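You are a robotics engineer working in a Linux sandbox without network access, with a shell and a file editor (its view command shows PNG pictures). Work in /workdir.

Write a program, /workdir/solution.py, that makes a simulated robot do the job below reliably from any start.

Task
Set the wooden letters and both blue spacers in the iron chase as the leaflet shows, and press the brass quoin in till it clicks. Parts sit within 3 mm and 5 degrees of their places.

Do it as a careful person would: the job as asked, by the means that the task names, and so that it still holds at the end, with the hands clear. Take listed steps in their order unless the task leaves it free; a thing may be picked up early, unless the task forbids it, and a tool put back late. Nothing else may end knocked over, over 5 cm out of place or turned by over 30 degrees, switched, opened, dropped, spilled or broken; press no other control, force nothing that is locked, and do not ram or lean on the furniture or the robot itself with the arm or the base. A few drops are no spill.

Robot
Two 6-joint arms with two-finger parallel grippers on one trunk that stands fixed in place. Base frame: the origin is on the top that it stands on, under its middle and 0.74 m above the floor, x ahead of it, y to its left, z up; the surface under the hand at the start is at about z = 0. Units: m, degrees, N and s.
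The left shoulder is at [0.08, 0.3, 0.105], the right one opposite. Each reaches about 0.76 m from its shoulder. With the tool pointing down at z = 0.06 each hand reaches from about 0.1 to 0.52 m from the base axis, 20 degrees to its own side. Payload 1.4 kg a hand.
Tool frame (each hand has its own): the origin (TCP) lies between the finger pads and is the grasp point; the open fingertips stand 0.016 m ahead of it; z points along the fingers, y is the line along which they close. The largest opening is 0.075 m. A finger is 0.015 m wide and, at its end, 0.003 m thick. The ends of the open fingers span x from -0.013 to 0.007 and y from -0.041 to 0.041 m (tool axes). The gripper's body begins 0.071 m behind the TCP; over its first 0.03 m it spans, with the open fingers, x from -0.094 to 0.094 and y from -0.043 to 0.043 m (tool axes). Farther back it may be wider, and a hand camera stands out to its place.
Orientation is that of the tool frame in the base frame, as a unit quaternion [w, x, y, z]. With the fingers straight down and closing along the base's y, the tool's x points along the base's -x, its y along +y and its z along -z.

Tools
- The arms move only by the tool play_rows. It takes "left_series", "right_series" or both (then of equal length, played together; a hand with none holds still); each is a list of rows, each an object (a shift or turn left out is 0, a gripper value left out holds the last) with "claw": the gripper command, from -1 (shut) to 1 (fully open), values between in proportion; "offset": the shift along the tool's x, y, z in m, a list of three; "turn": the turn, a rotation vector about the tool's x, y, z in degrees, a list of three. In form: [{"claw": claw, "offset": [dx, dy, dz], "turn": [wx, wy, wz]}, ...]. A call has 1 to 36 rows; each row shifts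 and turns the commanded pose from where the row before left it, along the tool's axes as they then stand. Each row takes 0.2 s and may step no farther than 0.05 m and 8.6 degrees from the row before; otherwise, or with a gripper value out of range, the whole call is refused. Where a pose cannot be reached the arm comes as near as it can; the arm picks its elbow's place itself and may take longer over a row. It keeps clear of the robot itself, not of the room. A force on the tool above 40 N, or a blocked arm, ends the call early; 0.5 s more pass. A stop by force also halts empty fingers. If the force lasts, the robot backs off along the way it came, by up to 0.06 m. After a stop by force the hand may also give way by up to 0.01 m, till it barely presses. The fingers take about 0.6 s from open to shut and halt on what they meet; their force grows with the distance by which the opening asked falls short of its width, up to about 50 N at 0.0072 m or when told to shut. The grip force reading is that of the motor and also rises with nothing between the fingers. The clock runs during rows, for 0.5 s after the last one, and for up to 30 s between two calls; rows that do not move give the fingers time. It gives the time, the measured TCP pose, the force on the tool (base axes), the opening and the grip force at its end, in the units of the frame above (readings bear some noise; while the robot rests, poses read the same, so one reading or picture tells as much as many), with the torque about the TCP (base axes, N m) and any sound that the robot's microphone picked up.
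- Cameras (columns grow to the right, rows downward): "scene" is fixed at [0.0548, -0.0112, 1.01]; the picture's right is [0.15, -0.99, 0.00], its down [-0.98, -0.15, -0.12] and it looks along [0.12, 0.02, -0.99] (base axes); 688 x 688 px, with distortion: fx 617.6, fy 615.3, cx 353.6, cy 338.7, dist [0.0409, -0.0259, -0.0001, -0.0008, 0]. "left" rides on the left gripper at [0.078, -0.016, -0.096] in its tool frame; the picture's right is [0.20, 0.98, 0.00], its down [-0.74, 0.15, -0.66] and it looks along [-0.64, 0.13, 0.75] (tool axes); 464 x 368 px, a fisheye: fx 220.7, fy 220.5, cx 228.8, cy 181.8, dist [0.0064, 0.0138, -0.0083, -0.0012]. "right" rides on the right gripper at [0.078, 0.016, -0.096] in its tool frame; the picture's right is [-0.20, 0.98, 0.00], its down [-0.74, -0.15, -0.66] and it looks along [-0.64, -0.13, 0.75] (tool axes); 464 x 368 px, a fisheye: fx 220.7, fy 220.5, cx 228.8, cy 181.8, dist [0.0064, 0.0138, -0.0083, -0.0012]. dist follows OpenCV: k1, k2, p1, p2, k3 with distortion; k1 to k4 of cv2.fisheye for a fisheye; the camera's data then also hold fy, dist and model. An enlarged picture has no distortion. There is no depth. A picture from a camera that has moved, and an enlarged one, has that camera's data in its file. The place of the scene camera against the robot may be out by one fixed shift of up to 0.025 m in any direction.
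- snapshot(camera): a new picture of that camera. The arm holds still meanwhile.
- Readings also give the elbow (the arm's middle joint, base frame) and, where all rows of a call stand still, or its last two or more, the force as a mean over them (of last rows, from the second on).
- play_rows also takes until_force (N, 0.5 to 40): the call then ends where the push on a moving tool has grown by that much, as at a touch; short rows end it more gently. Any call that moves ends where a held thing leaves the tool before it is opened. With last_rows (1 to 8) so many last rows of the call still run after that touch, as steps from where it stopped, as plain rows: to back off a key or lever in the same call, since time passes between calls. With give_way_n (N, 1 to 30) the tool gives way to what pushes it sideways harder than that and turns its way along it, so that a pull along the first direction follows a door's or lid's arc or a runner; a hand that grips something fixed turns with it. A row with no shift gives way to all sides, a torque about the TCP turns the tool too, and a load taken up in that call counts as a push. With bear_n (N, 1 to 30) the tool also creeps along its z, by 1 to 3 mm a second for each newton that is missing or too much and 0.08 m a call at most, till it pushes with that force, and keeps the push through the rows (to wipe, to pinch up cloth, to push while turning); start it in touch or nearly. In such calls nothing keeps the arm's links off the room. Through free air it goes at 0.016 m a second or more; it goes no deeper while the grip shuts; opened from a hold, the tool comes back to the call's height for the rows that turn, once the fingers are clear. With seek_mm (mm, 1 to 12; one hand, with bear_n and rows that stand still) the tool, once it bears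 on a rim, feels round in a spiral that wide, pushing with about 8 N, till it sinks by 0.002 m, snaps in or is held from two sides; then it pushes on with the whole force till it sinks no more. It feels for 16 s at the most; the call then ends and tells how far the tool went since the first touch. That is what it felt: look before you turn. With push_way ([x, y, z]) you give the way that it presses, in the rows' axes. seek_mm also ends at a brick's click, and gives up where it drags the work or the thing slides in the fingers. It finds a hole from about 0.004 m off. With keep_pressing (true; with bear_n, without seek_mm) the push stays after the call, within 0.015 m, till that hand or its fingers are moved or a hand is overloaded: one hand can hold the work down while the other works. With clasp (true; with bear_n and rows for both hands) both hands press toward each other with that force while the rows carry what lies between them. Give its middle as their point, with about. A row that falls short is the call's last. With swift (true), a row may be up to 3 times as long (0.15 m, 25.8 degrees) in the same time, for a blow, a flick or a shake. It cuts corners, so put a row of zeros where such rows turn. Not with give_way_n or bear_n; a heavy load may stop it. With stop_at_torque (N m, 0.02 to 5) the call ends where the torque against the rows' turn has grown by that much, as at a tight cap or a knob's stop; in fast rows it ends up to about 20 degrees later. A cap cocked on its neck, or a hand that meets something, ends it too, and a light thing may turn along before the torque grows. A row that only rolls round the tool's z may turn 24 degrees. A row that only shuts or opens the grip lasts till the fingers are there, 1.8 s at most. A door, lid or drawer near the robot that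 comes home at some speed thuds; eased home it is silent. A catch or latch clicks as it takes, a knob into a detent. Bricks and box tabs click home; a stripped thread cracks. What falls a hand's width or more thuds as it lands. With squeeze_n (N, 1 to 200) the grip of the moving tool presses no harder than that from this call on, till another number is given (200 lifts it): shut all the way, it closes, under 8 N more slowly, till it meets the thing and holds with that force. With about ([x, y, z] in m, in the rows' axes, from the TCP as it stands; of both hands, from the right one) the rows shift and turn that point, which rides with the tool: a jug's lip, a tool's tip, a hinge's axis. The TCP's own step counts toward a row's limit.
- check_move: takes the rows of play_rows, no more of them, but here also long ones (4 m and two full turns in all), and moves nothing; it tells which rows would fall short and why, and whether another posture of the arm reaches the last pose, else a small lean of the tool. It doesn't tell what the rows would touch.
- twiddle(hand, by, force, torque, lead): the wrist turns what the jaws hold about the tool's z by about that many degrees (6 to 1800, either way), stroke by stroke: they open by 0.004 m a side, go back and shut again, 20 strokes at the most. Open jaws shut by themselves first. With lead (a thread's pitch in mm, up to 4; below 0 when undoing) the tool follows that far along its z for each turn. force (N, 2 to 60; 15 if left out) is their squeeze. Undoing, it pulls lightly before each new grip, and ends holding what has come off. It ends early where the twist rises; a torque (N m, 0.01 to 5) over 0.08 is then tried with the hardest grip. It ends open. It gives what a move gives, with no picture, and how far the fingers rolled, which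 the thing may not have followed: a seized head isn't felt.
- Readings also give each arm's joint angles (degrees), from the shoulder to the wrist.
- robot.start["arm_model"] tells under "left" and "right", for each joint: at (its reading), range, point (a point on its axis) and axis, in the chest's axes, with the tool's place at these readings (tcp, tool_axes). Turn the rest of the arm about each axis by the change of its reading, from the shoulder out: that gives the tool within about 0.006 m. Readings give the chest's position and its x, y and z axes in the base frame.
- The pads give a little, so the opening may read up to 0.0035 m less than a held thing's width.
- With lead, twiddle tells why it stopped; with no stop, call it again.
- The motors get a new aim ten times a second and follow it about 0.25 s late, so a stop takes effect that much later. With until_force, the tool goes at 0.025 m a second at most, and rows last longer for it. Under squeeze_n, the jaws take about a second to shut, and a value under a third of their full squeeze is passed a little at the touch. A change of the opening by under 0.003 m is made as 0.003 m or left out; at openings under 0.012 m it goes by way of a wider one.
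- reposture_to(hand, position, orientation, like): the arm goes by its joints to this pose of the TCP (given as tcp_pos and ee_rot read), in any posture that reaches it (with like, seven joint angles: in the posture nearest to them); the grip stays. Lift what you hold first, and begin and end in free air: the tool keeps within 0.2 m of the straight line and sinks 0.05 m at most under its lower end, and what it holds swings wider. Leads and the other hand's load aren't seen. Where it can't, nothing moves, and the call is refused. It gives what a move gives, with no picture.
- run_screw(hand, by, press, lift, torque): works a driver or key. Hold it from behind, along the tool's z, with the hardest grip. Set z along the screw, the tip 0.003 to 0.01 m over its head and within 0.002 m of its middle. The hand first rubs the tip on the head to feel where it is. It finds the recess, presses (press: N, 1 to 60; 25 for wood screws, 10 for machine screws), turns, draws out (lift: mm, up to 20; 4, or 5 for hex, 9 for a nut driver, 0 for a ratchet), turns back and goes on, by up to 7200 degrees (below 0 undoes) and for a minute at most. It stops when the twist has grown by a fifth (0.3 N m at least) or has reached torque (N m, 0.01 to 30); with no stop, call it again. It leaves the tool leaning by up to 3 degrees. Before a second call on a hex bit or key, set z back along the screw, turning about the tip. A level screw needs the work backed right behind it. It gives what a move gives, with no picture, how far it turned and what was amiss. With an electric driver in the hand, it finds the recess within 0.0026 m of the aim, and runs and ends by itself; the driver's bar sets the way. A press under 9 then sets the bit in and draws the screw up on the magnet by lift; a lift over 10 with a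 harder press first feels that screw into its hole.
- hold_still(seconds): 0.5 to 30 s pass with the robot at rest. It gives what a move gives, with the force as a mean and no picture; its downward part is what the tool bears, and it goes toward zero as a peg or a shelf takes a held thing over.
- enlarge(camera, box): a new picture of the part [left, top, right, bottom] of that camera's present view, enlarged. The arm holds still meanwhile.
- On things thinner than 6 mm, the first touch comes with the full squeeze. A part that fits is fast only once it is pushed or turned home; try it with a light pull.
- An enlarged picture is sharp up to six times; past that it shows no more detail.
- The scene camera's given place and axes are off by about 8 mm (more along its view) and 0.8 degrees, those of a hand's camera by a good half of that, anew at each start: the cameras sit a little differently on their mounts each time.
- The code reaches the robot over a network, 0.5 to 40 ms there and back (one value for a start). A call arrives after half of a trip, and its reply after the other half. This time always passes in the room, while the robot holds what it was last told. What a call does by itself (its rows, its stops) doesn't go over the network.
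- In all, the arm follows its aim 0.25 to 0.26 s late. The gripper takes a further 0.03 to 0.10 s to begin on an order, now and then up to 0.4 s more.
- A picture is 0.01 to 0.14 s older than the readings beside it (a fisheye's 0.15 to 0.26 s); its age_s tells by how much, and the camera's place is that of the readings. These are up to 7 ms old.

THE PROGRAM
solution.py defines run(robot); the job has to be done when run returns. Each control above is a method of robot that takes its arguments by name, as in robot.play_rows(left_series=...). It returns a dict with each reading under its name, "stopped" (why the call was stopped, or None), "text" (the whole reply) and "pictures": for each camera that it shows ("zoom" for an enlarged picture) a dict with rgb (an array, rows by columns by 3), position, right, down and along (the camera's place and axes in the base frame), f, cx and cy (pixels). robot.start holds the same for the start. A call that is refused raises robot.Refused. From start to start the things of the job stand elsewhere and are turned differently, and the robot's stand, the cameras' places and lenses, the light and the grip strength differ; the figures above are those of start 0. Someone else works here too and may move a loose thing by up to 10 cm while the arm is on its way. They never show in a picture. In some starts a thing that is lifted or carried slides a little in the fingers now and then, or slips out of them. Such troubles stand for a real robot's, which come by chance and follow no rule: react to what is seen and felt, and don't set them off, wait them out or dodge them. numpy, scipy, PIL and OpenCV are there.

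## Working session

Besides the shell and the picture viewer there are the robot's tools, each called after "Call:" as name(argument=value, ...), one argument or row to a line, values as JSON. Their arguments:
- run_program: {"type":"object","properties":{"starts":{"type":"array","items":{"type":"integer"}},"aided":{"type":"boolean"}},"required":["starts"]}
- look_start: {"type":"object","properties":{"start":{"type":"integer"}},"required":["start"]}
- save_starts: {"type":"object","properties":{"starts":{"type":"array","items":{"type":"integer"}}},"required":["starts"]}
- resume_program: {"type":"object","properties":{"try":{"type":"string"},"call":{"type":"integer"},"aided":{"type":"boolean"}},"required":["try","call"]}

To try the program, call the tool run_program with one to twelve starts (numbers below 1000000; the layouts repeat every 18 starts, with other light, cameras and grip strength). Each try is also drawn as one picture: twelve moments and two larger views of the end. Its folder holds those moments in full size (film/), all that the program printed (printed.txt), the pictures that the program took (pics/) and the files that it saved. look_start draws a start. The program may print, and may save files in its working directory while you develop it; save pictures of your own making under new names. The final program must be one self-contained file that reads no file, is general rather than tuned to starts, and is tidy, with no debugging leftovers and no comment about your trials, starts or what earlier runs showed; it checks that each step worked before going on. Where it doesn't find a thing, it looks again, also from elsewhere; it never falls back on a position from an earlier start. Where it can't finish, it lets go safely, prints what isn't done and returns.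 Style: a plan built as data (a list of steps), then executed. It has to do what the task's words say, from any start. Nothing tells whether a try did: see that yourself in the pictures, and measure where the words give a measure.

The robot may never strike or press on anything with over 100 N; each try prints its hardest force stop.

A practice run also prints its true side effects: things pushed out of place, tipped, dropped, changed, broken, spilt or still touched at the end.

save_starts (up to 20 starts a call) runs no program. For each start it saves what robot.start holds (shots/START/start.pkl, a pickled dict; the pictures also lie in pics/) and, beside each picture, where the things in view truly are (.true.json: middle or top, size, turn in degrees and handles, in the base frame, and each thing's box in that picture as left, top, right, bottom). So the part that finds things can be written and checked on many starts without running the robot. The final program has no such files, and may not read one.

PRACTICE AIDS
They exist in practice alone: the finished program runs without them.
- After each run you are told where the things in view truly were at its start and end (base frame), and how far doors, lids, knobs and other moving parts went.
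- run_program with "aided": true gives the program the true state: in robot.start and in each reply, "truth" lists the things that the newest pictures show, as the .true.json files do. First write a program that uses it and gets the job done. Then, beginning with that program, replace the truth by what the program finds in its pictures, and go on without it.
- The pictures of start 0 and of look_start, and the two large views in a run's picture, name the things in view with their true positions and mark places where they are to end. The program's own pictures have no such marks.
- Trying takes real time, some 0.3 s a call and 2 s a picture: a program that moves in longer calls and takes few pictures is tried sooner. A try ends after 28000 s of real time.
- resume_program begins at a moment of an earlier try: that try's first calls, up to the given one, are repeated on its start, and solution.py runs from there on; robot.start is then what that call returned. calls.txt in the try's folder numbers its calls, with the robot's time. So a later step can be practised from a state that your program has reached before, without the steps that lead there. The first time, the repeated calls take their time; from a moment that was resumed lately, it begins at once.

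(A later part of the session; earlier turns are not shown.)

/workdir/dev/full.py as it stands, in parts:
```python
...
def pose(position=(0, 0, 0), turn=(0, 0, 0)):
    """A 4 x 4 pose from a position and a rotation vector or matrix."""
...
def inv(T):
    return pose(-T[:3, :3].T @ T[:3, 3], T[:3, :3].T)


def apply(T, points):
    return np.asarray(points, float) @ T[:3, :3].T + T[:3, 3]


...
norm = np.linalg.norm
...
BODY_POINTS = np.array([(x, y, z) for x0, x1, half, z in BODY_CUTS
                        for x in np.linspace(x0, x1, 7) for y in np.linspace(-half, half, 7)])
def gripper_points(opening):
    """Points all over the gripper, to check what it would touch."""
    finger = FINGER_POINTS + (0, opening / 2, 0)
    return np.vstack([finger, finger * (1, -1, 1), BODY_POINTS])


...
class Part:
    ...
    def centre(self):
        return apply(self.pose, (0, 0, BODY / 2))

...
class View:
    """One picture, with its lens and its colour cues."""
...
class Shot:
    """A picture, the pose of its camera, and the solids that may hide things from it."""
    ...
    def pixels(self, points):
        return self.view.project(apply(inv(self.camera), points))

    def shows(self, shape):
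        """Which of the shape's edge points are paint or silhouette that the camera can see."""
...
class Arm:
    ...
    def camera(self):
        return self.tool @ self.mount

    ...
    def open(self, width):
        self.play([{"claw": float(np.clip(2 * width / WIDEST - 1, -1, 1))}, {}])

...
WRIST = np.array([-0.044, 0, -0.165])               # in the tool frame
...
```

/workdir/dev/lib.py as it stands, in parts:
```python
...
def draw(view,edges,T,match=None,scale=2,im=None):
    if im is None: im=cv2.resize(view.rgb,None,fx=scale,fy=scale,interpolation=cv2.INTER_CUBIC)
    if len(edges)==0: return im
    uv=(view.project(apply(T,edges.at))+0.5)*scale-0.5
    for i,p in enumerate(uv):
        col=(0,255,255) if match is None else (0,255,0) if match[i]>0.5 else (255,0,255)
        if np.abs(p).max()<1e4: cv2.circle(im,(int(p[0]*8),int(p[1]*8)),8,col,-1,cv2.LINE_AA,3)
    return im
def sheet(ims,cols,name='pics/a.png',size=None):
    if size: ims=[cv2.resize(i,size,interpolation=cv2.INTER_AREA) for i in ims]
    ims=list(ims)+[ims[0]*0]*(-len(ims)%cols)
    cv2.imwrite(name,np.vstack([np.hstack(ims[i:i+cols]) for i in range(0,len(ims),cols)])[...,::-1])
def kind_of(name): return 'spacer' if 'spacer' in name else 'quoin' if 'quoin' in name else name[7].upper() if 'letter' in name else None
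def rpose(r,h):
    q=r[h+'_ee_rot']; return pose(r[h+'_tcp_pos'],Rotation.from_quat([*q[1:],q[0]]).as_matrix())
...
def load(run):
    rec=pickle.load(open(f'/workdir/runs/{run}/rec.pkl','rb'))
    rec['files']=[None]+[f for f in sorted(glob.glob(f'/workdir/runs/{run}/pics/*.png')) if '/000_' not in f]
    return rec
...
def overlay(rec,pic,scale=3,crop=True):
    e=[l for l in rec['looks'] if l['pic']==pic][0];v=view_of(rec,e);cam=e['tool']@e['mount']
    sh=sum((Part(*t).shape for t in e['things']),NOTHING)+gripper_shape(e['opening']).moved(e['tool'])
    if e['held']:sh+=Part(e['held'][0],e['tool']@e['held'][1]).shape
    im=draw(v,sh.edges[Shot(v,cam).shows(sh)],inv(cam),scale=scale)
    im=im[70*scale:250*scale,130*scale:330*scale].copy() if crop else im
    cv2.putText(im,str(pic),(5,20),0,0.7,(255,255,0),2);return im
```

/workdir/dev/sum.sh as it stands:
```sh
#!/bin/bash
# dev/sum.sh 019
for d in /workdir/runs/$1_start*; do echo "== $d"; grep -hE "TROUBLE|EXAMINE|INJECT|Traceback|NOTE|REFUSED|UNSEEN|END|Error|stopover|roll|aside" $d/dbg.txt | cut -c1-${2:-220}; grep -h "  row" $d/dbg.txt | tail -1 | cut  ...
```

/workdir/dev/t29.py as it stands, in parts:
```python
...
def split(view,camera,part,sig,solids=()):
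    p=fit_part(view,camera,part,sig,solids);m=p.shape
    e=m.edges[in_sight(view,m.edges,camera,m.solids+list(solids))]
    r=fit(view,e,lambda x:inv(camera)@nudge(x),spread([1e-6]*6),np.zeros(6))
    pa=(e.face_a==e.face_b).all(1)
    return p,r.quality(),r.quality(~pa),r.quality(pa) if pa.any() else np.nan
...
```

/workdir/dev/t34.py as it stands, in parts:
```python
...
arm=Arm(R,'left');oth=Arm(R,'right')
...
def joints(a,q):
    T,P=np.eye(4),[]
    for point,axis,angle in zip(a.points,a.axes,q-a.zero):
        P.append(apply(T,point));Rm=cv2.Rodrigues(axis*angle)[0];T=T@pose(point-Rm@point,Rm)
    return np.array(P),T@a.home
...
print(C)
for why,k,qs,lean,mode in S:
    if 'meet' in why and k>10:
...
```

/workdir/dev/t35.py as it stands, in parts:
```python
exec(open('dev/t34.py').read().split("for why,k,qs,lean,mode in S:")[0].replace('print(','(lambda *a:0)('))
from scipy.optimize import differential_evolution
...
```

```bash
cd /workdir; sed -i 's/TROUBLE|EXAMINE/UNSEEN|TROUBLE|EXAMINE/' dev/sum.sh; dev/sum.sh 026 250 | grep -v "TROUBLE dropped\|TROUBLE the .* arm stopped: out" | sed "s/approached as far as the arm can//; s/NOTE play_rows None//; s/letter //g; s/ block//g" | cut -c1-215
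```

```text
== /workdir/runs/026_start12
[ 89 122.0 p51] PLAN 1 E stopover left cost 0.32 0.0 w 22 from [304.54  34.43   0.  ] 117 to [322.  24.   0.] 0 up [0. 0. 1.] [0. 0. 1.] t 1.4
[150 212.0 p76] PLAN 2 L stopover right cost 0.14 0.0 w 20 from [138.53 -42.42   0.  ] -42 to [ 176. -100.    0.] 30 up [0. 0. 1.] [0. 0. 1.] t 0.7
[191 281.8 p91] INJECT drop L [233.21 112.48  94.33]
[198 290.9 p95]   UNSEEN [('l', [0.223, 0.08, 0.021], 180.0, 87)]
[217 342.9 p99] EXAMINE 5 [('L', 0.46, 0.07, [-0.96, -0.27, 0.1], 'TRUE err [-0.07 -0.47  0.33] yaw 64.2 tilt 87')]
[221 352.8 p101]   UNSEEN [('l', [0.223, 0.08, 0.021], 180.0, 87)]
[221 352.8 p101] PLAN 2 L stopover right cost 16.95 0.56 w 23 from [231.42  97.73  20.19] -116 to [147.34 -69.     9.85] -30 up [-1.  -0.3  0.1] [-1.  0.  0.] t 3.3
[251 399.1 p113]   UNSEEN [('l', [0.15, -0.08, 0.01], 152.0, 90)]
[265 433.7 p116] EXAMINE 4 [('L', 0.7, 0.0, [-1.0, -0.07, 0.01], 'TRUE err [-0.74  0.43  0.8 ] yaw -3.7 tilt 90')]
[269 445.0 p118]   UNSEEN [('l', [0.15, -0.08, 0.01], 152.0, 90)]
[269 445.0 p118] PLAN 2 L stopover right cost 16.44 0.0 w 23 from [165.87 -77.89  10.67] 148 to [ 217.34 -121.      9.85] 30 up [-1.  -0.1  0. ] [-1.  0.  0.] t 3.0
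[282 468.7 p122] INJECT drop L [164.93 -77.34  82.83]
[289 477.5 p126]   UNSEEN [('l', [0.184, -0.077, 0.012], 126.0, 180)]
[307 521.8 p130] EXAMINE 5 [('L', 0.91, 0.0, [0.01, -0.02, -1.0], 'TRUE err [-0.17 -0.21 -0.15] yaw -43.1 tilt 180')]
[311 532.6 p132]   UNSEEN [('l', [0.184, -0.077, 0.012], 126.0, 180)]
[311 532.6 p132] PLAN 2 L stopover right cost 25.06 5.64 w 36 from [190.63 -70.12  23.25] 83 to [  89.34 -123.      9.85] 30 up [ 0. -0. -1.] [-1.  0.  0.] t 12.1
[328 572.4 p138]  ["right hand out of reach, : row 1 (row 1: the arm would meet the robot's body; short by 0.003 m and 1.0 degrees)"]
[344 604.8 p142]   UNSEEN [('l', [0.106, -0.061, 0.01], -29.0, 90)]
[351 619.8 p144] EXAMINE 3 [('L', 0.75, 0.0, [-0.98, -0.06, 0.18], 'TRUE err [-0.57  0.05  0.53] yaw -2.9 tilt 90')]
[355 630.7 p146]   UNSEEN [('l', [0.106, -0.061, 0.01], -29.0, 90)]
[355 630.7 p146] PLAN 2 L stopover right cost 16.54 0.0 w 23 from [121.82 -59.26   8.46] 148 to [ 217.34 -121.      9.85] 30 up [-1.  -0.1  0.2] [-1.  0.  0.] t 3.3
[368 654.1 p150] INJECT drop L [124.68 -44.03  87.75]
[374 662.8 p153] PLAN 2 L stopover right cost 11.34 3.05 w 20 from [107.44 -53.02   0.  ] 95 to [ 168. -104.    0.] 30 up [0. 0. 1.] [0. 0. 1.] t 1.6
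[510 874.2 p207] INJECT drop A [204.4  103.97  88.04]
[519 883.2 p213]   UNSEEN [('a', [0.069, 0.11, 0.015], 170.0, 90)]
[526 901.6 p215] EXAMINE 3 [('A', 0.74, 0.32, [1.0, 0.0, -0.0], 'TRUE err [-0.37 -1.18 -0.68] yaw 0.4 tilt 90')]
[530 913.7 p217]   UNSEEN [('a', [0.069, 0.11, 0.015], 170.0, 90)]
[530 913.7 p217] PLAN 5 A stopover left cost 9.47 5.64 w 36 from [ 86.4  113.93  14.34] -10 to [138.  78.   0.] 150 up [ 1.  0. -0.] [0. 0. 1.] t 1.0
[533 924.8 p217]  ["left hand out of reach, : row 18 (row 18: the arm would meet the robot's body; short by 0.011 m and 6.0 degrees)"]
[535 926.8 p217]  ["left hand out of reach, : row 3 (row 3: the arm would meet the robot's body; short by 0.008 m and 4.0 degrees)"]
[540 936.6 p219]   UNSEEN [('a', [0.069, 0.11, 0.015], 170.0, 90)]
[540 936.6 p219] PLAN 5 A stopover left cost 11.47 5.64 w 36 from [ 86.4  113.93  14.34] -10 to [138.  78.   0.] 150 up [ 1.  0. -0.] [0. 0. 1.] t 1.1
[543 947.3 p219]  ["left hand out of reach, : row 18 (row 18: the arm would meet the robot's body; short by 0.015 m and 8.0 degrees)"]
[545 949.3 p219]  ["left hand out of reach, : row 3 (row 3: the arm would meet the robot's body; short by 0.01 m and 5.0 degrees)"]
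[547 951.2 p219]  ["left hand out of reach, : row 2 (row 2: the arm would meet the robot's body; short by 0.003 m and 2.0 degrees)"]
[552 960.9 p221]   UNSEEN [('a', [0.069, 0.11, 0.015], 170.0, 90)]
[552 960.9 p221] PLAN 5 A stopover right cost 17.14 0.0 w 36 from [ 86.4  113.93  14.34] -10 to [157.34 -85.    14.7 ] 150 up [ 1.  0. -0.] [1. 0. 0.] t 4.0
[581 1010.6 p234]   UNSEEN [('a', [0.162, -0.098, 0.015], -31.0, 90)]
[589 1029.7 p236] EXAMINE 3 []
[605 1069.7 p239] EXAMINE 4 [('A', 0.65, 0.13, [1.0, -0.01, -0.07], 'TRUE err [ 0.85 -0.87  0.07] yaw 0.7 tilt 90')]
[609 1081.0 p241]   UNSEEN [('a', [0.162, -0.098, 0.015], -31.0, 90)]
[609 1081.0 p241] PLAN 5 A stopover right cost 5.9 5.64 w 36 from [159.62 -86.04  15.91] 150 to [ 202. -114.    0.] -60 up [ 1.  -0.  -0.1] [0. 0. 1.] t 1.0
[824 1394.7 p326]  ['heard: snap']
[830 1408.5 p328] END 746 95 MB 304
[830 1408.5 p328]   row [('spacer', 0.93, 0.2, 0.0), ('E', 0.97, 0.2, 0.0), ('L', 0.72, 0.1, 0.0), ('I', 0.75, -0.0, 0.0), ('G', 0.85, 0.0, 0.0), ('A', 0.86, -0.4, 0.0), ('R', 0.85, -0.4, 0.0), ('F', 0.8, -0.8, 0.0)
Done.
== /workdir/runs/026_start13
[135 205.9 p67] INJECT drop L [290.35 211.    96.82]
[142 215.0 p71]   UNSEEN [('l', [0.299, 0.144, 0.028], -69.0, 0)]
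[149 229.5 p73] EXAMINE 3 [('L', 0.71, 0.41, [-0.02, -0.01, 1.0], 'TRUE err [-0.2   0.26 -0.88] yaw 0.5 tilt 0')]
[166 258.7 p79] INJECT drop L [272.35 159.11  99.1 ]
[173 267.2 p83]   UNSEEN [('l', [0.282, 0.123, 0.022], 26.0, 90)]
[183 288.9 p86] EXAMINE 4 [('L', 0.53, 0.0, [0.95, -0.3, 0.01], 'TRUE err [ 0.25  0.6  -0.44] yaw -72.4 tilt 90')]
[187 297.9 p88]   UNSEEN [('l', [0.282, 0.123, 0.022], 26.0, 90)]
[187 297.9 p88] PLAN 2 L stopover right cost 9.6 6.44 w 36 from [273.35 147.34  21.43] 134 to [184. 100.   0.] -90 up [ 1.  -0.3  0. ] [0. 0. 1.] t 1.1
[228 372.6 p103] INJECT drop L [297.16 165.34  88.02]
[235 382.3 p107]   UNSEEN [('l', [0.314, 0.159, 0.024], 0.0, 95)]
[245 403.0 p110] EXAMINE 4 [('L', 0.45, 0.0, [0.86, -0.38, -0.35], 'TRUE err [-0.58  0.97  1.1 ] yaw -69.5 tilt 95')]
[249 413.0 p112]   UNSEEN [('l', [0.314, 0.159, 0.024], 0.0, 95)]
[249 413.0 p112] PLAN 2 L stopover left cost 16.47 0.0 w 23 from [308.94 162.81  29.06] -69 to [271.   -51.34   9.85] 120 up [ 0.9 -0.4 -0.3] [1. 0. 0.] t 4.3
[264 439.4 p117] INJECT drop L [327.79 169.28  97.48]
[272 447.4 p122]   UNSEEN [('l', [0.397, 0.112, 0.01], -3.0, 90)]
[282 468.4 p125] EXAMINE 4 [('L', 0.65, 0.0, [0.18, 0.03, -0.98], 'TRUE err [-0.2   0.95 -0.46] yaw 71.4 tilt 90')]
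[286 478.9 p127]   UNSEEN [('l', [0.397, 0.112, 0.01], -3.0, 90)]
[286 478.9 p127] PLAN 2 L stopover right cost 29.54 11.36 w 36 from [393.34 128.45  20.76] 68 to [ 162.   -104.      9.85] 180 up [ 0.2  0.  -1. ] [1. 0. 0.] t 15.2
[303 521.0 p133]  ["right hand out of reach, : row 4 (row 4: the arm would meet the robot's body; short by 0.003 m and 0.0 degrees)"]
[436 708.7 p186] PLAN 5 A stopover right cost 7.97 0.56 w 29 from [133.68 210.15   0.  ] 105 to [158. 108.   0.] 180 up [0. 0. 1.] [0. 0. 1.] t 2.2
[531 856.4 p225] PLAN 7 F stopover left cost 0.32 0.0 w 18 from [336.99 154.02   0.  ] 171 to [184. 100.   0.] 0 up [0. 0. 1.] [0. 0. 1.] t 2.0
[678 1078.5 p281]  ['heard: snap']
[684 1091.1 p283] END 603 74 MB 238
[684 1091.1 p283]   row [('spacer', 0.94, 0.2, -0.0), ('E', 0.98, 0.4, 0.0), ('L', 0.78, 0.3, 0.0), ('I', 0.75, 0.2, 0.0), ('G', 0.86, 0.2, 0.0), ('A', 0.81, -0.1, 0.0), ('R', 0.84, -0.2, -0.0), ('F', 0.81, -0.6, 0.
Done.
== /workdir/runs/026_start2
[228 318.8 p107] PLAN 5 A stopover left cost 0.0 0.0 w 29 from [185.91 -16.89   0.  ] 55 to [186. -16.   0.] 0 up [0. 0. 1.] [0. 0. 1.] t 2.1
[274 390.0 p125] INJECT drop A [278.41 -41.33  93.25]
[281 399.2 p129]   UNSEEN [('a', [0.269, -0.076, 0.024], -61.0, 20)]
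[297 437.8 p133] EXAMINE 5 [('A', 0.74, 0.41, [-0.16, -0.29, 0.94], 'TRUE err [-0.07 -1.09  0.31] yaw 1.8 tilt 20')]
[301 449.4 p135]   UNSEEN [('a', [0.269, -0.076, 0.024], -61.0, 20)]
[301 449.4 p135] PLAN 5 A stopover right cost 0.16 0.0 w 29 from [277.45 -71.42  13.57] -59 to [200. -86.   0.] 0 up [-0.2 -0.3  0.9] [0. 0. 1.] t 0.9
[341 515.7 p150] INJECT drop A [268.45 -25.33  87.8 ]
[348 525.2 p154]   UNSEEN [('a', [0.275, -0.068, 0.024], 113.0, 90)]
[367 574.4 p158] EXAMINE 5 [('A', 0.61, 0.42, [-0.01, -1.0, -0.02], 'TRUE err [-0.17 -1.47  0.1 ] yaw 0.8 tilt 90')]
[371 584.0 p160]   UNSEEN [('a', [0.275, -0.068, 0.024], 113.0, 90)]
[371 584.0 p160] PLAN 5 A stopover left cost 9.82 5.64 w 29 from [297.61 -59.13  24.36] 114 to [198. -64.   0.] 180 up [-0. -1. -0.] [0. 0. 1.] t 1.0
[385 606.5 p166] TROUBLE the left hand did not get to its place
[390 618.4 p168]   UNSEEN [('a', [0.275, -0.068, 0.024], 113.0, 90)]
[390 618.4 p168] PLAN 5 A stopover left cost 11.82 5.64 w 29 from [298.44 -60.57  24.36] 108 to [198. -64.   0.] 180 up [-0. -1. -0.] [0. 0. 1.] t 1.1
[465 739.4 p197] INJECT drop R [274.67 -50.32  98.85]
[472 748.4 p201]   UNSEEN [('r', [0.278, -0.105, 0.023], 45.0, 154)]
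[482 771.5 p204] EXAMINE 4 [('R', 0.66, 0.0, [0.48, 0.07, -0.87], 'TRUE err [-0.12 -0.    2.05] yaw -16.8 tilt 154')]
[486 780.4 p206]   UNSEEN [('r', [0.278, -0.105, 0.023], 45.0, 154)]
[486 780.4 p206] PLAN 6 R stopover right cost 22.02 5.64 w 36 from [ 285.72 -102.52   35.  ] -152 to [191.    55.34  12.6 ] -120 up [ 0.5  0.1 -0.9] [1. 0. 0.] t 13.0
[519 837.4 p220]   UNSEEN [('r', [0.187, 0.063, 0.013], 56.0, 90)]
[538 888.2 p224] EXAMINE 5 [('R', 0.59, 0.0, [-0.05, 0.11, -0.99], 'TRUE err [-1.49 -2.32 -2.89] yaw -48.9 tilt 90')]
[542 898.6 p226]   UNSEEN [('r', [0.187, 0.063, 0.013], 56.0, 90)]
[542 898.6 p226] PLAN 6 R stopover left cost 22.2 5.64 w 36 from [198.53  65.37  21.43] -173 to [201.    74.66  12.6 ] -120 up [-0.   0.1 -1. ] [-1.  0.  0.] t 13.0
[617 1033.7 p255] INJECT drop F [305.61 -54.46  76.09]
[624 1042.7 p259]   UNSEEN [('f', [0.303, -0.088, 0.025], 170.0, 90)]
[631 1056.6 p261] EXAMINE 3 [('F', 0.58, 0.35, [-1.0, -0.03, -0.03], 'TRUE err [ 0.97 -1.   -0.61] yaw -70.4 tilt 90')]
[635 1065.8 p263]   UNSEEN [('f', [0.303, -0.088, 0.025], 170.0, 90)]
[635 1065.8 p263] PLAN 7 F stopover right cost 10.57 7.44 w 36 from [314.07 -72.01  24.67] -80 to [196.  74.   0.] 60 up [-1. -0. -0.] [0. 0. 1.] t 1.3
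[650 1097.2 p268] NOTE play_rows stopped in row 10 (right hand): the force on the tool passed its limit at 47 N (the readings are from after the stop); the commanded pose is now the measured one ['stops so far: 1, t
[650 1097.2 p268] TROUBLE the right arm stopped: stopped in row 10 (right hand): the force on the tool passed its limit at 47 N (the readings are from after the stop); the commanded pose is now the measured one
[651 1098.2 p268]  ['stops so far: 1, the hardest at 47 N']
[651 1098.2 p268] TROUBLE there is no room to put the F down
[652 1099.3 p268]  ['stops so far: 1, the hardest at 47 N']
[652 1099.3 p268] TROUBLE there is no room to put the F down
[653 1100.5 p268]  ['stops so far: 1, the hardest at 47 N']
[653 1100.5 p268] TROUBLE there is no room to put the F down
[654 1101.9 p268] NOTE play_rows stopped in row 4 (right hand): the force on the tool changed by as much as was asked; the commanded pose now lies on the row's line, as far along as the tool got ['stops so far: 1, t
[655 1103.0 p268]  ['stops so far: 1, the hardest at 47 N']
[656 1103.8 p268] NOTE reposture_to None ['stops so far: 1, the hardest at 47 N']
[656 1103.8 p268] END 597 81 MB 246
[635 1065.8 p263]   row [('spacer', 0.72, -0.7, 0.0), ('E', 0.71, -0.0, 0.0), ('L', 0.65, -0.1, 0.0), ('I', 0.71, -0.3, 0.0), ('G', 0.81, -0.2, 0.0), ('A', 0.73, -0.6, 0.0), ('R', 0.98, -0.5, 0.0)]
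Not done: set the F in place 8, set the spacer in place 9, set the quoin in place 10, press the quoin in
== /workdir/runs/026_start5
[ 71  99.3 p42] INJECT drop spacer [370.91   4.98  80.79]
[126 188.7 p63] INJECT drop E [315.62 184.98  93.08]
[133 198.1 p67]   UNSEEN [('e', [0.35, 0.211, 0.012], -31.0, 180)]
[143 218.7 p70] EXAMINE 4 [('E', 0.95, 0.0, [0.0, -0.05, -1.0], 'TRUE err [-0.28  0.66 -0.37] yaw -5.0 tilt 180')]
[147 228.5 p72]   UNSEEN [('e', [0.35, 0.211, 0.012], -31.0, 180)]
[147 228.5 p72] PLAN 1 E stopover left cost 24.36 7.44 w 22 from [366.01 210.97  23.02] 144 to [219.   -31.34  18.  ] -150 up [ 0. -0. -1.] [ 0. -1.  0.] t 12.4
[174 281.7 p83]   UNSEEN [('e', [0.21, -0.039, 0.018], 32.0, 90)]
[193 331.8 p87] EXAMINE 5 []
[193 331.8 p87] TROUBLE the E was not found
[199 341.7 p91]   UNSEEN [('e', [0.21, -0.039, 0.018], 32.0, 90)]
[218 391.4 p95] EXAMINE 5 []
[218 391.4 p95] TROUBLE the E was not found
[224 401.1 p99]   UNSEEN [('e', [0.21, -0.039, 0.018], 32.0, 90)]
[243 450.7 p103] EXAMINE 5 []
[243 450.7 p103] TROUBLE the E was not found
[249 460.5 p107]   UNSEEN [('e', [0.21, -0.039, 0.018], 32.0, 90)]
[268 509.9 p111] EXAMINE 5 [('E', 0.34, 0.07, [-0.96, 0.03, -0.27], 'TRUE err [ 8.38  1.54 -9.6 ] yaw -87.2 tilt 90')]
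[272 519.8 p113]   UNSEEN [('e', [0.21, -0.039, 0.018], 32.0, 90)]
[272 519.8 p113] PLAN 1 E stopover right cost 16.02 0.0 w 36 from [228.36 -29.4   11.47] -55 to [223.   -35.34  10.85] -60 up [-1.   0.  -0.3] [-1.  0.  0.] t 4.2
[276 533.0 p114] TROUBLE the E is not where it was
[282 541.8 p118]   UNSEEN [('e', [0.21, -0.039, 0.018], 32.0, 90)]
[301 591.4 p122] EXAMINE 5 []
[301 591.4 p122] TROUBLE the E was not found
[307 601.3 p126]   UNSEEN [('e', [0.21, -0.039, 0.018], 32.0, 90)]
[326 650.8 p130] EXAMINE 5 []
[326 650.8 p130] TROUBLE the E was not found
[332 660.7 p134]   UNSEEN [('e', [0.21, -0.039, 0.018], 32.0, 90)]
[351 710.4 p138] EXAMINE 5 []
[351 710.4 p138] TROUBLE the E was not found
[357 720.1 p142]   UNSEEN [('e', [0.21, -0.039, 0.018], 32.0, 90)]
[376 769.5 p146] EXAMINE 5 []
[376 769.5 p146] TROUBLE the E was not found
[382 779.5 p150]   UNSEEN [('e', [0.21, -0.039, 0.018], 32.0, 90)]
[401 829.0 p154] EXAMINE 5 []
[401 829.0 p154] TROUBLE the E was not found
[407 838.8 p158]   UNSEEN [('e', [0.21, -0.039, 0.018], 32.0, 90)]
[426 888.0 p162] EXAMINE 5 []
[426 888.0 p162] TROUBLE the E was not found
[432 898.0 p166]   UNSEEN [('e', [0.21, -0.039, 0.018], 32.0, 90)]
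[451 947.5 p170] EXAMINE 5 [('E', 0.34, 0.0, [-0.96, 0.03, -0.27], 'TRUE err [ 8.43  1.52 -9.98] yaw -87.0 tilt 90')]
[455 957.4 p172]   UNSEEN [('e', [0.21, -0.039, 0.018], 32.0, 90)]
[455 957.4 p172] PLAN 1 E stopover left cost 16.02 0.0 w 23 from [228.4  -29.44  11.06] -55 to [223.   -35.34  10.85] -60 up [-1.   0.  -0.3] [-1.  0.  0.] t 3.9
[461 972.2 p174] TROUBLE the E is not where it was
[468 981.8 p178]   UNSEEN [('e', [0.21, -0.039, 0.018], 32.0, 90)]
[468 981.8 p178] END 475 80 MB 270
[468 981.8 p178]   row [('spacer', 0.87, 0.5, -0.0)]
Not done: set the E in place 2, set the L in place 3, set the I in place 4, set the G in place 5, set the A in place 6, set the R in place 7, set the F in place 8, set the spacer in place 9, set the q
== /workdir/runs/026_start7
[113 151.8 p62] INJECT drop E [223.34 151.13  88.85]
[120 161.2 p66]   UNSEEN [('e', [0.222, 0.146, 0.022], 0.0, 95)]
[131 183.9 p69] EXAMINE 4 [('E', 0.47, 0.23, [0.93, -0.33, -0.19], 'TRUE err [0.15 1.14 1.58] yaw -86.7 tilt 95')]
[135 194.2 p71]   UNSEEN [('e', [0.222, 0.146, 0.022], 0.0, 95)]
[135 194.2 p71] PLAN 1 E stopover left cost 18.12 1.16 w 36 from [218.34 124.89  25.77] -87 to [136.   122.    10.85] 90 up [ 0.9 -0.3 -0.2] [1. 0. 0.] t 3.1
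[162 241.3 p82]   UNSEEN [('e', [0.137, 0.122, 0.011], -87.0, 90)]
[176 279.8 p85] EXAMINE 4 [('E', 0.68, 0.15, [1.0, 0.03, 0.03], 'TRUE err [-0.11  0.52 -0.09] yaw -1.7 tilt 90')]
[180 289.9 p87]   UNSEEN [('e', [0.137, 0.122, 0.011], -87.0, 90)]
[180 289.9 p87] PLAN 1 E stopover left cost 10.99 5.64 w 36 from [135.59 122.4   10.54] 91 to [136. 112.   0.] 180 up [1. 0. 0.] [0. 0. 1.] t 0.7
[225 361.2 p104] INJECT drop E [147.93 116.62  76.36]
[232 370.8 p108]   UNSEEN [('e', [0.078, 0.171, 0.011], -137.0, 90)]
[241 394.4 p110] EXAMINE 3 [('E', 0.71, 0.0, [-0.03, -0.03, -1.0], 'TRUE err [ 0.51  1.64 -1.67] yaw -35.9 tilt 90')]
[245 403.8 p112]   UNSEEN [('e', [0.078, 0.171, 0.011], -137.0, 90)]
[245 403.8 p112] PLAN 1 E stopover left cost 35.8 7.04 w 22 from [ 77.46 160.72  20.72] 7 to [85.34 87.   18.  ] -120 up [-0. -0. -1.] [ 0. -1.  0.] t 16.1
[251 429.2 p113]  ["left hand out of reach, : row 2 (row 2: the arm would meet the robot's body; short by 0.004 m and 0.0 degrees)"]
[257 439.3 p115]   UNSEEN [('e', [0.078, 0.171, 0.011], -137.0, 90)]
[257 439.3 p115] PLAN 1 E stopover left cost 35.88 6.24 w 22 from [ 76.11 160.7   20.72] 8 to [85.34 87.   18.  ] 60 up [-0. -0. -1.] [0. 1. 0.] t 14.4
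[260 461.9 p115]  ["left hand out of reach, : row 17 (row 17: the arm would meet the robot's body; short by 0.006 m and 4.0 degrees)"]
[265 471.4 p117]   UNSEEN [('e', [0.078, 0.171, 0.011], -137.0, 90)]
[265 471.4 p117] PLAN 1 E stopover left cost 37.88 6.24 w 22 from [ 76.11 160.7   20.72] 8 to [85.34 87.   18.  ] 60 up [-0. -0. -1.] [0. 1. 0.] t 16.9
[268 494.5 p117]  ["left hand out of reach, : row 17 (row 17: the arm would meet the robot's body; short by 0.006 m and 4.0 degrees)"]
[273 504.0 p119]   UNSEEN [('e', [0.078, 0.171, 0.011], -137.0, 90)]
[273 504.0 p119] PLAN 1 E stopover left cost 38.05 7.04 w 22 from [ 76.11 160.7   20.72] 8 to [85.34 87.   18.  ] -120 up [-0. -0. -1.] [ 0. -1.  0.] t 15.9
[279 529.4 p120]  ["left hand out of reach, : row 1 (row 1: the arm would meet the robot's body; short by 0.005 m and 1.0 degrees)"]
[279 529.4 p120] REFUSED reposture_to it found no way there; nothing moved
[279 529.4 p120] REFUSED reposture_to it found no way there; nothing moved
[279 529.4 p120] REFUSED reposture_to it found no way there; nothing moved
[279 529.4 p120] END 334 89 MB 233
[273 504.0 p119]   row [('spacer', 0.95, 0.1, -0.0)]
Not done: set the E in place 2, set the L in place 3, set the I in place 4, set the G in place 5, set the A in place 6, set the R in place 7, set the F in place 8, set the spacer in place 9, set the q
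== /workdir/runs/026_start9
[201 275.9 p97] PLAN 4 G stopover left cost 0.39 0.0 w 27 from [339.89 221.3    0.  ] -169 to [190.  98.   0.] 0 up [0. 0. 1.] [0. 0. 1.] t 2.5
[239 342.0 p111] INJECT drop G [159.95 100.21  78.85]
[246 351.0 p115]   UNSEEN [('g', [0.222, 0.044, 0.017], -134.0, 39)]
[264 396.8 p119] EXAMINE 5 [('G', 0.79, 0.48, [-0.63, 0.01, 0.78], 'TRUE err [ 0.24 -0.25 -0.52] yaw 0.5 tilt 39')]
[268 407.0 p121]   UNSEEN [('g', [0.222, 0.044, 0.017], -134.0, 39)]
[268 407.0 p121] PLAN 4 G stopover right cost 0.33 0.0 w 36 from [232.21  43.05   7.61] -134 to [190.  76.   0.] 150 up [-0.6  0.   0.8] [0. 0. 1.] t 1.9
[326 502.0 p143] TROUBLE the A is not where it was
[331 510.2 p146] PLAN 5 A stopover left cost 1.03 0.56 w 29 from [404.65 193.81   0.  ] 130 to [190.  98.   0.] 0 up [0. 0. 1.] [0. 0. 1.] t 4.3
[369 576.0 p160] INJECT drop A [184.27  84.01  87.97]
[376 587.2 p164]   UNSEEN [('a', [0.161, 0.121, 0.018], 58.0, 90)]
[392 634.8 p167] EXAMINE 4 [('A', 0.78, 0.39, [-0.02, -1.0, 0.0], 'TRUE err [-0.76 -0.45 -0.48] yaw 0.6 tilt 90')]
[396 645.5 p169]   UNSEEN [('a', [0.161, 0.121, 0.018], 58.0, 90)]
[396 645.5 p169] PLAN 5 A stopover left cost 16.14 0.0 w 23 from [174.79 108.67  17.5 ] 59 to [161.    97.34  18.  ] -30 up [-0. -1.  0.] [ 0. -1.  0.] t 4.3
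[424 692.5 p180]   UNSEEN [('a', [0.162, 0.111, 0.018], -31.0, 90)]
[444 746.6 p184] EXAMINE 5 [('A', 0.8, 0.35, [0.01, -1.0, -0.01], 'TRUE err [-0.65 -0.32 -0.32] yaw -0.3 tilt 90')]
[448 757.6 p186]   UNSEEN [('a', [0.162, 0.111, 0.018], -31.0, 90)]
[448 757.6 p186] PLAN 5 A stopover left cost 5.7 5.64 w 29 from [160.48  95.09  17.84] -31 to [166. 104.   0.] 150 up [ 0. -1. -0.] [0. 0. 1.] t 1.0
[490 833.9 p201] INJECT drop A [295.36  -5.    98.71]
[497 842.7 p205]   UNSEEN [('a', [0.288, -0.005, 0.025], -90.0, 30)]
[510 874.1 p208] EXAMINE 4 [('A', 0.66, 0.22, [0.0, 0.44, 0.9], 'TRUE err [-0.25  0.71 -0.59] yaw 0.1 tilt 30')]
[514 883.9 p210]   UNSEEN [('a', [0.288, -0.005, 0.025], -90.0, 30)]
[514 883.9 p210] PLAN 5 A stopover left cost 0.26 0.0 w 29 from [297.63 -10.06  14.14] -90 to [188. -80.   0.] -150 up [0.  0.4 0.9] [0. 0. 1.] t 1.0
[590 1000.6 p240] INJECT drop R [286.8   10.36  97.84]
[597 1009.8 p244]   UNSEEN [('r', [0.228, 0.021, 0.02], 9.0, 90)]
[613 1048.8 p248] EXAMINE 5 [('R', 0.35, 0.0, [0.06, -0.06, -1.0], 'TRUE err [ 1.81  0.63 -3.05] yaw -8.8 tilt 90')]
[617 1059.4 p250]   UNSEEN [('r', [0.228, 0.021, 0.02], 9.0, 90)]
[617 1059.4 p250] PLAN 6 R stopover left cost 26.19 7.44 w 25 from [233.99  16.5   28.31] -180 to [77.34 99.   18.  ] -120 up [ 0.1 -0.1 -1. ] [ 0. -1.  0.] t 12.9
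[645 1113.4 p262]   UNSEEN [('r', [0.094, 0.094, 0.018], -29.0, 90)]
[658 1149.0 p265] EXAMINE 4 [('R', 0.74, 0.0, [-0.0, -1.0, 0.05], 'TRUE err [-1.21 -1.34 -1.46] yaw 0.0 tilt 90')]
[662 1159.0 p267]   UNSEEN [('r', [0.094, 0.094, 0.018], -29.0, 90)]
[662 1159.0 p267] PLAN 6 R stopover right cost 16.16 0.0 w 23 from [103.23  96.85  15.99] 151 to [128.  88.  18.] -90 up [-0. -1.  0.] [ 0. -1.  0.] t 3.8
[690 1207.4 p278]   UNSEEN [('r', [0.134, 0.093, 0.018], 91.0, 90)]
[706 1246.3 p282] EXAMINE 5 [('R', 0.74, 0.32, [-0.02, 1.0, -0.01], 'TRUE err [-0.28 -0.26 -1.01] yaw -0.7 tilt 90')]
[710 1256.6 p284]   UNSEEN [('r', [0.134, 0.093, 0.018], 91.0, 90)]
[710 1256.6 p284] PLAN 6 R stopover left cost 5.73 5.64 w 25 from [127.24  86.7   17.12] 90 to [138.  86.   0.] -30 up [-0.  1. -0.] [0. 0. 1.] t 0.9
[877 1515.8 p347]  ['heard: snap']
[883 1528.3 p349] END 782 100 MB 253
[883 1528.3 p349]   row [('spacer', 1.0, -0.4, 0.0), ('E', 1.0, -0.2, 0.0), ('L', 0.67, -0.3, 0.0), ('I', 0.72, -0.4, 0.0), ('G', 0.72, -0.4, 0.0), ('A', 0.74, -0.7, -0.0), ('R', 0.83, -0.8, 0.0), ('F', 0.99, -1.0, 
Done.
```

```bash
cd /workdir; awk '/^\[(63[5-9]|64[0-9]|65[0-9]) /' runs/026_start2/dbg.txt | grep -v -E "SURVEY|  row" | cut -c1-200; cat > dev/t36.py <<'E'
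exec(open('dev/lib.py').read())
rec=load('026_start2')
for n,name,r in rec['calls']:
    if 646<=n<=657: print(n,name,r['right_joint angles'],r['right_tcp_pos'],rpose(r,'right')[:3,:3].T.round(2).tolist(),r['right_contact_force'],r['right_moment'])
E
python3 dev/t36.py; ls runs/026_start2/film
```

```text
[635 1065.8 p263]   UNSEEN [('letter f block', [0.303, -0.088, 0.025], 170.0, 90)]
[635 1065.8 p263] PLAN 7 F stopover right cost 10.57 7.44 w 36 from [314.07 -72.01  24.67] -80 to [196.  74.   0.] 60 up [-1. -0. -0.] [0. 0. 1.] t 1.3
[636 1068.5 p263]   open 48.0 48.099999999999994 0.0
[638 1077.3 p263]   go r [319.  -94.1  73. ] miss [ 3.37 -1.94  1.67 -0.65 -1.22 -0.55] F [-0.6, -0.3, 1.3]
[639 1077.3 p264]   locate r 0.79 [-0.26 -0.37  0.27 -0.02 -0.11  0.1 ]
[639 1077.3 p264]   see F [ 0.05  1.64  0.    0.    0.   -0.05]
[640 1079.5 p264]   go r [319.48 -92.39  59.25] miss [ 1.61 -1.2   0.28 -0.41 -0.33 -0.04] F [-0.1, -0.7, 1.2]
[641 1079.5 p265]   locate r 0.81 [-0.24 -0.1  -0.56 -0.15 -0.02  0.05]
[641 1079.5 p265]   see F [-0.07 -0.24  0.    0.   -0.    0.18]
[642 1081.7 p265]   go r [319.03 -92.7   43.26] miss [ 0.73 -0.01 -0.56  0.04  0.23 -0.05] F [0.3, 0.3, 1.4]
[643 1081.7 p266]   locate r 0.81 [-0.3   0.3   0.32  0.06 -0.01  0.05]
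[643 1081.7 p266]   see F [-0.11  0.01  0.   -0.   -0.   -0.13]
[644 1083.5 p266]   open 0 34.9 53.0
[645 1085.6 p266]   go r [319.21 -92.13  73.39] miss [-1.63 -0.44 -2.66 -0.14  0.57 -0.03] F [-0.4, 0.5, -1.7]
[646 1085.6 p267]   locate r 0.83 [-0.3  -0.11 -0.31 -0.09  0.02  0.04]
[646 1085.6 p267]   held F 0.77 slid [ 3.03  0.   -6.47  0.   22.21 -0.  ] in chase [58.19 23.1  59.16] [-11.96 112.94   4.51] TRUE err [ 0.38 -0.96  1.62] yaw -82.2 tilt 90
[646 1085.6 p267]   via 1
[648 1094.7 p267]   go r [186.78  58.03 117.82] miss [-0.48 -1.59  1.57  0.29  0.38  0.23] F [2.0, 3.0, 0.6]
[649 1094.7 p268]   locate r 0.35 [0. 0. 0. 0. 0. 0.]
[649 1094.7 p268]   held F 0.77 slid [0. 0. 0. 0. 0. 0.] in chase [-88.92 -92.18 105.29] [ -0.45   0.18 -30.62] TRUE err [-2.88 -2.35  0.69] yaw -0.8 tilt 23
[650 1097.2 p268] NOTE play_rows stopped in row 10 (right hand): the force on the tool passed its limit at 47 N (the readings are from after the stop); the commanded pose is now the measured one ['sto
[650 1097.2 p268] TROUBLE the right arm stopped: stopped in row 10 (right hand): the force on the tool passed its limit at 47 N (the readings are from after the stop); the commanded pose is now the me
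[651 1098.2 p268] NOTE play_rows None ['stops so far: 1, the hardest at 47 N']
[651 1098.2 p268]   open 0 34.9 53.1
[651 1098.2 p268] TROUBLE there is no room to put the F down
[652 1099.3 p268] NOTE play_rows None ['stops so far: 1, the hardest at 47 N']
[652 1099.3 p268]   open 0 34.9 53.3
[652 1099.3 p268] TROUBLE there is no room to put the F down
[653 1100.5 p268] NOTE play_rows None ['stops so far: 1, the hardest at 47 N']
[653 1100.5 p268]   open 0 34.9 53.1
[653 1100.5 p268] TROUBLE there is no room to put the F down
[654 1101.9 p268] NOTE play_rows stopped in row 4 (right hand): the force on the tool changed by as much as was asked; the commanded pose now lies on the row's line, as far along as the tool got ['sto
[655 1103.0 p268] NOTE play_rows None ['stops so far: 1, the hardest at 47 N']
[655 1103.0 p268]   open 46.9 47.0 0.2
[656 1103.8 p268] NOTE reposture_to None ['stops so far: 1, the hardest at 47 N']
[656 1103.8 p268] END 597 81 MB 246
647 play_rows [12.9, 5.1, 0.0, 91.7, 72.4, 90.1, 96.1] [0.3854, -0.1809, 0.1633] [[-0.12, 0.99, 0.02], [0.98, 0.12, 0.19], [0.18, 0.04, -0.98]] [-0.2, -0.2, -2.2] [0.06, -0.01, 0.01]
648 play_rows [81.4, -18.6, 0.0, 152.1, -29.2, 109.7, 8.9] [0.1645, 0.058, 0.1302] [[-0.17, -0.17, -0.97], [-0.87, 0.5, 0.07], [0.47, 0.85, -0.23]] [2.0, 3.0, 0.6] [-0.06, 0.03, 0.07]
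650 play_rows [81.7, -6.5, 0.0, 158.1, -47.8, 108.5, 7.2] [0.1614, 0.0652, 0.082] [[-0.15, -0.18, -0.97], [-0.88, 0.47, 0.05], [0.45, 0.87, -0.23]] [1.0, -1.0, 4.2] [-0.61, 0.26, 0.21]
651 play_rows [81.7, -6.5, 0.0, 158.0, -47.7, 108.4, 7.2] [0.1612, 0.0652, 0.0822] [[-0.15, -0.18, -0.97], [-0.88, 0.47, 0.05], [0.44, 0.87, -0.23]] [-0.4, -0.2, -0.3] [-0.06, -0.02, 0.02]
652 play_rows [81.7, -6.5, 0.0, 158.0, -47.7, 108.4, 7.2] [0.1612, 0.0652, 0.0822] [[-0.15, -0.18, -0.97], [-0.88, 0.47, 0.05], [0.44, 0.87, -0.23]] [-0.9, -0.3, 1.1] [-0.13, 0.07, 0.04]
653 play_rows [81.7, -6.5, 0.0, 158.0, -47.7, 108.4, 7.2] [0.1613, 0.0652, 0.0822] [[-0.15, -0.18, -0.97], [-0.88, 0.47, 0.05], [0.44, 0.87, -0.23]] [-0.3, -0.8, 0.9] [-0.22, 0.12, 0.03]
654 play_rows [81.8, -6.5, 0.0, 158.0, -47.8, 108.4, 7.1] [0.1607, 0.0655, 0.0827] [[-0.14, -0.18, -0.97], [-0.88, 0.47, 0.05], [0.44, 0.87, -0.23]] [1.0, 0.7, -0.1] [-0.11, 0.02, 0.08]
655 play_rows [81.6, -6.7, 0.0, 158.0, -47.3, 108.4, 7.2] [0.1613, 0.0646, 0.0822] [[-0.15, -0.18, -0.97], [-0.88, 0.47, 0.05], [0.44, 0.87, -0.23]] [-1.2, 1.7, -2.4] [-0.01, 0.05, -0.01]
656 reposture_to [81.7, -6.6, 0.0, 158.0, -47.4, 108.4, 7.1] [0.1611, 0.0647, 0.0822] [[-0.15, -0.18, -0.97], [-0.88, 0.47, 0.04], [0.45, 0.87, -0.23]] [0.2, 0.3, -0.2] [0.0, -0.01, 0.01]
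00_0s.png
01_41s.png
02_115s.png
03_174s.png
04_261s.png
05_445s.png
06_515s.png
07_618s.png
08_714s.png
09_837s.png
10_1043s.png
11_1104s.png
```

```bash
cd /workdir; cat > dev/t25.py <<'E'
exec(open('/workdir/dev/lib.py').read())
rec=load(sys.argv[1]);ims=[overlay(rec,int(p)) for p in sys.argv[2:]]
sheet(ims,min(3,len(ims)))
E
python3 dev/t25.py 026_start2 266 267 268
```

```text
(no output)
```

View /workdir/pics/a.png

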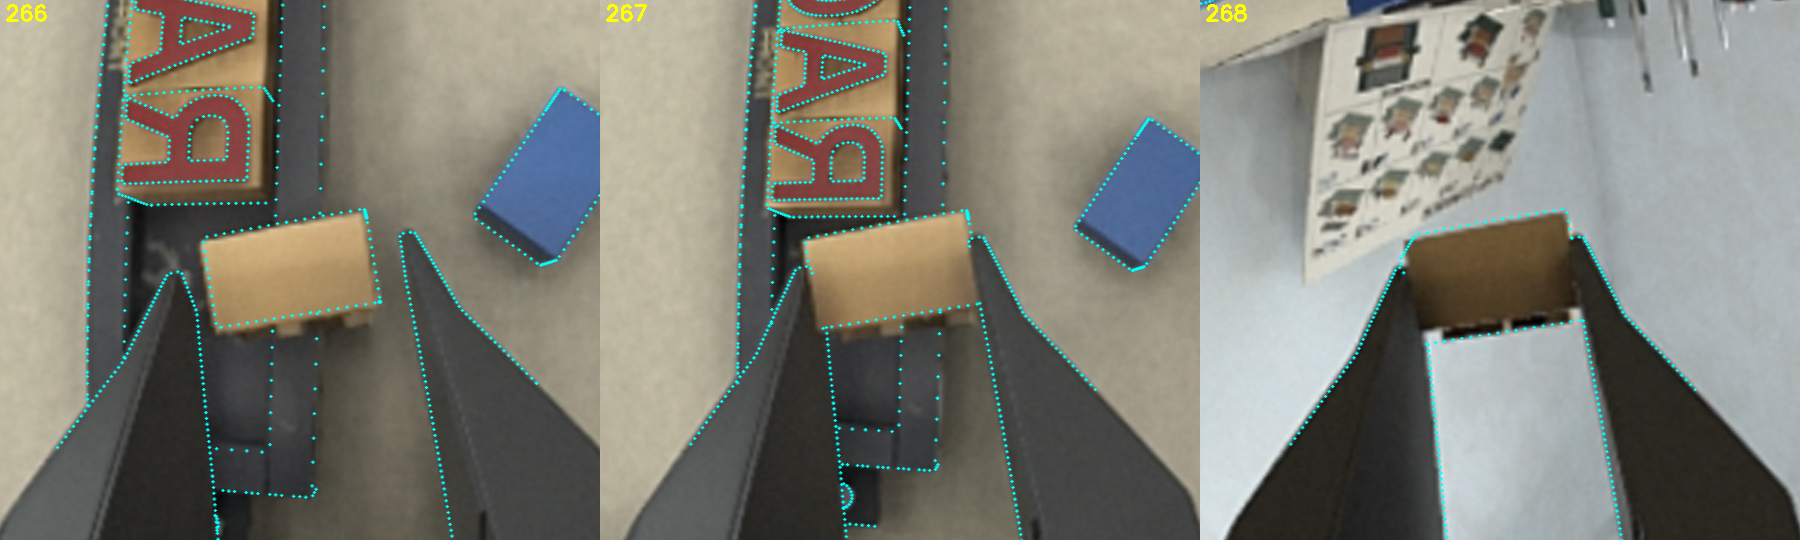

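```bash
cd /workdir; cat > dev/t37.py <<'E'
exec(open('dev/t34.py').read().split("for why,k,qs,lean,mode in S:")[0].replace('print(','(lambda *a:0)('))
from scipy.optimize import differential_evolution
def feats(q):
    P,T=joints(arm,q);G=apply(T,gripper_points(0.075))
    G=np.vstack([G[:-len(BODY_POINTS):15],G[-len(BODY_POINTS):]])
    line=np.vstack([np.linspace(a,b,12) for a,b in zip(P[2:4],P[3:5])]+[np.linspace(P[4],apply(T,WRIST),4)])
    return G,line,T
B=[(feats(qs[k]),feats(qs[k-2]),lean,why) for why,k,qs,lean,mode in S if 'meet' in why and k>11]
Fr=[feats(qs[j]) for why,k,qs,lean,mode in S if k>13 for j in ([k-2] if 'meet' in why else [33] if why=='ok' else [])]
GB=np.array([b[0][0] for b in B]);LB=np.array([b[0][1] for b in B]);GF=np.array([f[0] for f in Fr]);LF=np.array([f[1] for f in Fr])
def cyl(P,c,r,h): return np.maximum(norm(P[...,:2]-c,axis=-1)-r,P[...,2]-h).min(1)
def plate(P,c,m): return np.maximum((np.abs(P[...,:2]-c)-(0.036,0.1)).max(-1),P[...,2]-0.02).min(1)-m
def parts(G,L,p):
    px,r,rl,rf,hf,rb,hb,ro,m,rlo,fx=p;a,o=arm.points[0,:2],oth.points[0,:2]
    return np.array([cyl(G,(px,0),r,9),cyl(L,(px,0),rl,9),cyl(G,(fx,0),rf,hf),cyl(G,a,rb,hb),cyl(G,o,rb,hb),cyl(G,o,ro,9),cyl(G,a,ro,9)*0+1,plate(G,a,m),plate(G,o,m),cyl(L,o,rlo,9)])
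def loss(p):
    b=parts(GB,LB,p).min(0);f=parts(GF,LF,p).min(0)
    return 3*np.minimum(np.maximum(b,0),0.03).sum()+np.minimum(np.maximum(-f,0),0.03).sum()
r=differential_evolution(loss,[(-0.1,0.02),(0,0.15),(0,0.2),(0,0.15),(0,0.25),(0,0.15),(0,0.25),(0,0.1),(0,0.06),(0,0.15),(-0.05,0.05)],seed=1,maxiter=60,popsize=10,polish=False)
p=r.x;print(dict(zip('px,r,rl,rf,hf,rb,hb,ro,m,rlo,fx'.split(','),(p*1000).round())),r.fun)
b=parts(GB,LB,p);f=parts(GF,LF,p)
print('blocked',np.percentile(b.min(0)*1000,[0,10,50,75,90,95,100]),np.bincount(b.argmin(0)))
print('free',np.percentile(f.min(0)*1000,[0,2,5,10,25,50]))
for i in np.argsort(-b.min(0))[:14]:print(B[i][2],B[i][3][19:],(b[:,i]*1000).round(),(B[i][0][2][:3,3]*1000).round())
E
time python3 dev/t37.py
```

```text
{'px': np.float64(-3.0), 'r': np.float64(9.0), 'rl': np.float64(8.0), 'rf': np.float64(52.0), 'hf': np.float64(75.0), 'rb': np.float64(66.0), 'hb': np.float64(140.0), 'ro': np.float64(9.0), 'm': np.float64(23.0), 'rlo': np.float64(2.0), 'fx': np.float64(4.0)} 1.3477790570633452
blocked [-45.89 -18.66  -5.48  -0.04   4.03   7.02  19.96] [13  1 27 34 21  0  0  9 14]
free [-42.37 -20.39 -14.15  -7.87  -1.29  11.23]
12 the robot's body [  78.  117.   40.   29.  327.  385. 1000.   20.  263.  427.] [ 38. 163.  74.]
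-52 the robot's body [  90.  103.   48.  185.   31.   83. 1000.  157.   16.  192.] [  98. -194.   73.]
-12 the robot's body [  85.  151.   70.   14.  333.  390. 1000.   17.  275.  422.] [ 81. 159.  74.]
0 the robot's body [  21.   89.   11.  118.  152.  209. 1000.   97.  104.  259.] [122.  32.  48.]
-12 the robot's body [  91.  138.   67.   10.  307.  364. 1000.   22.  249.  419.] [ 79. 169.  79.]
24 the robot's body [ 240.  296.  193.    9.  428.  485. 1000.   46.  357.  564.] [237. 348.  83.]
-24 the robot's body [ 102.   61.   57.  286.    7.   55. 1000.  227.   19.  108.] [  46. -166.   74.]
24 the robot's body [  39.   17.    7.  282.   70.  127. 1000.  214.   22.  209.] [  51. -116.   77.]
38 the robot's body [  94.  114.   58.    6.  335.  392. 1000.   11.  273.  426.] [133. 175.  73.]
0 the robot's body [ 256.  298.  208.    5.  434.  491. 1000.   16.  361.  579.] [181. 305.  30.]
38 the robot's body [   4.   47.   26.   63.  252.  309. 1000.   22.  200.  345.] [159. 134.  73.]
-24 the robot's body [  58.   72.   45.  269.    4.   31. 1000.  216.   17.   97.] [  83. -196.   74.]
-12 the robot's body [  93.  129.   60.    4.  318.  375. 1000.   17.  261.  432.] [ 32. 178.  74.]
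0 the robot's body [  32.   46.    3.  275.   68.  125. 1000.  217.   25.  161.] [  90. -106.   30.]
real	5m10.222s
user	4m21.822s
sys	0m44.187s
```

```bash
cd /workdir; cat > dev/t38.py <<'E'
exec(open('dev/lib.py').read())
rec=load(sys.argv[1]);e=rec['exams'][int(sys.argv[2])]
shots=[Shot(View(p),c,s) for p,c,s in e['shots']]
G=[Part(*g) for g in e['guesses']]
tr=[t for t in e['truth'] if kind_of(t['name'])==G[0].kind];print(tr,e['shift'])
rows=[]
for g in G:
    print(g.kind,g.centre,g.pose[2,:3].round(2))
    ims=[]
    for s in shots:
        sh=g.shape;im=draw(s.view,sh.edges[s.shows(sh)],inv(s.camera),scale=3)
        u,v=(s.pixels(g.centre[None])[0]*3).astype(int);h=int(s.view.f[0]*3*0.045/norm(s.camera[:3,3]-g.centre))
        im=cv2.copyMakeBorder(im,900,900,900,900,0)[v+900-h:v+900+h,u+900-h:u+900+h];ims.append(cv2.resize(im,(300,300)))
    rows+=ims
sheet(rows,len(shots))
E
python3 dev/t38.py 026_start5 1
```

```text
[{'name': 'letter e block', 'centre': [0.21, -0.039, 0.018], 'size': [0.022, 0.036, 0.023], 'yaw': 32.0, 'tilt': 90, 'foot_top_z': [0.0, 0.036]}] [ 0.02 -0.    0.  ]
E [ 0.22 -0.04  0.01] [0. 0. 1.]
E [ 0.23 -0.03  0.01] [-1.  0.  0.]
E [ 0.23 -0.04  0.02] [0. 1. 0.]
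```

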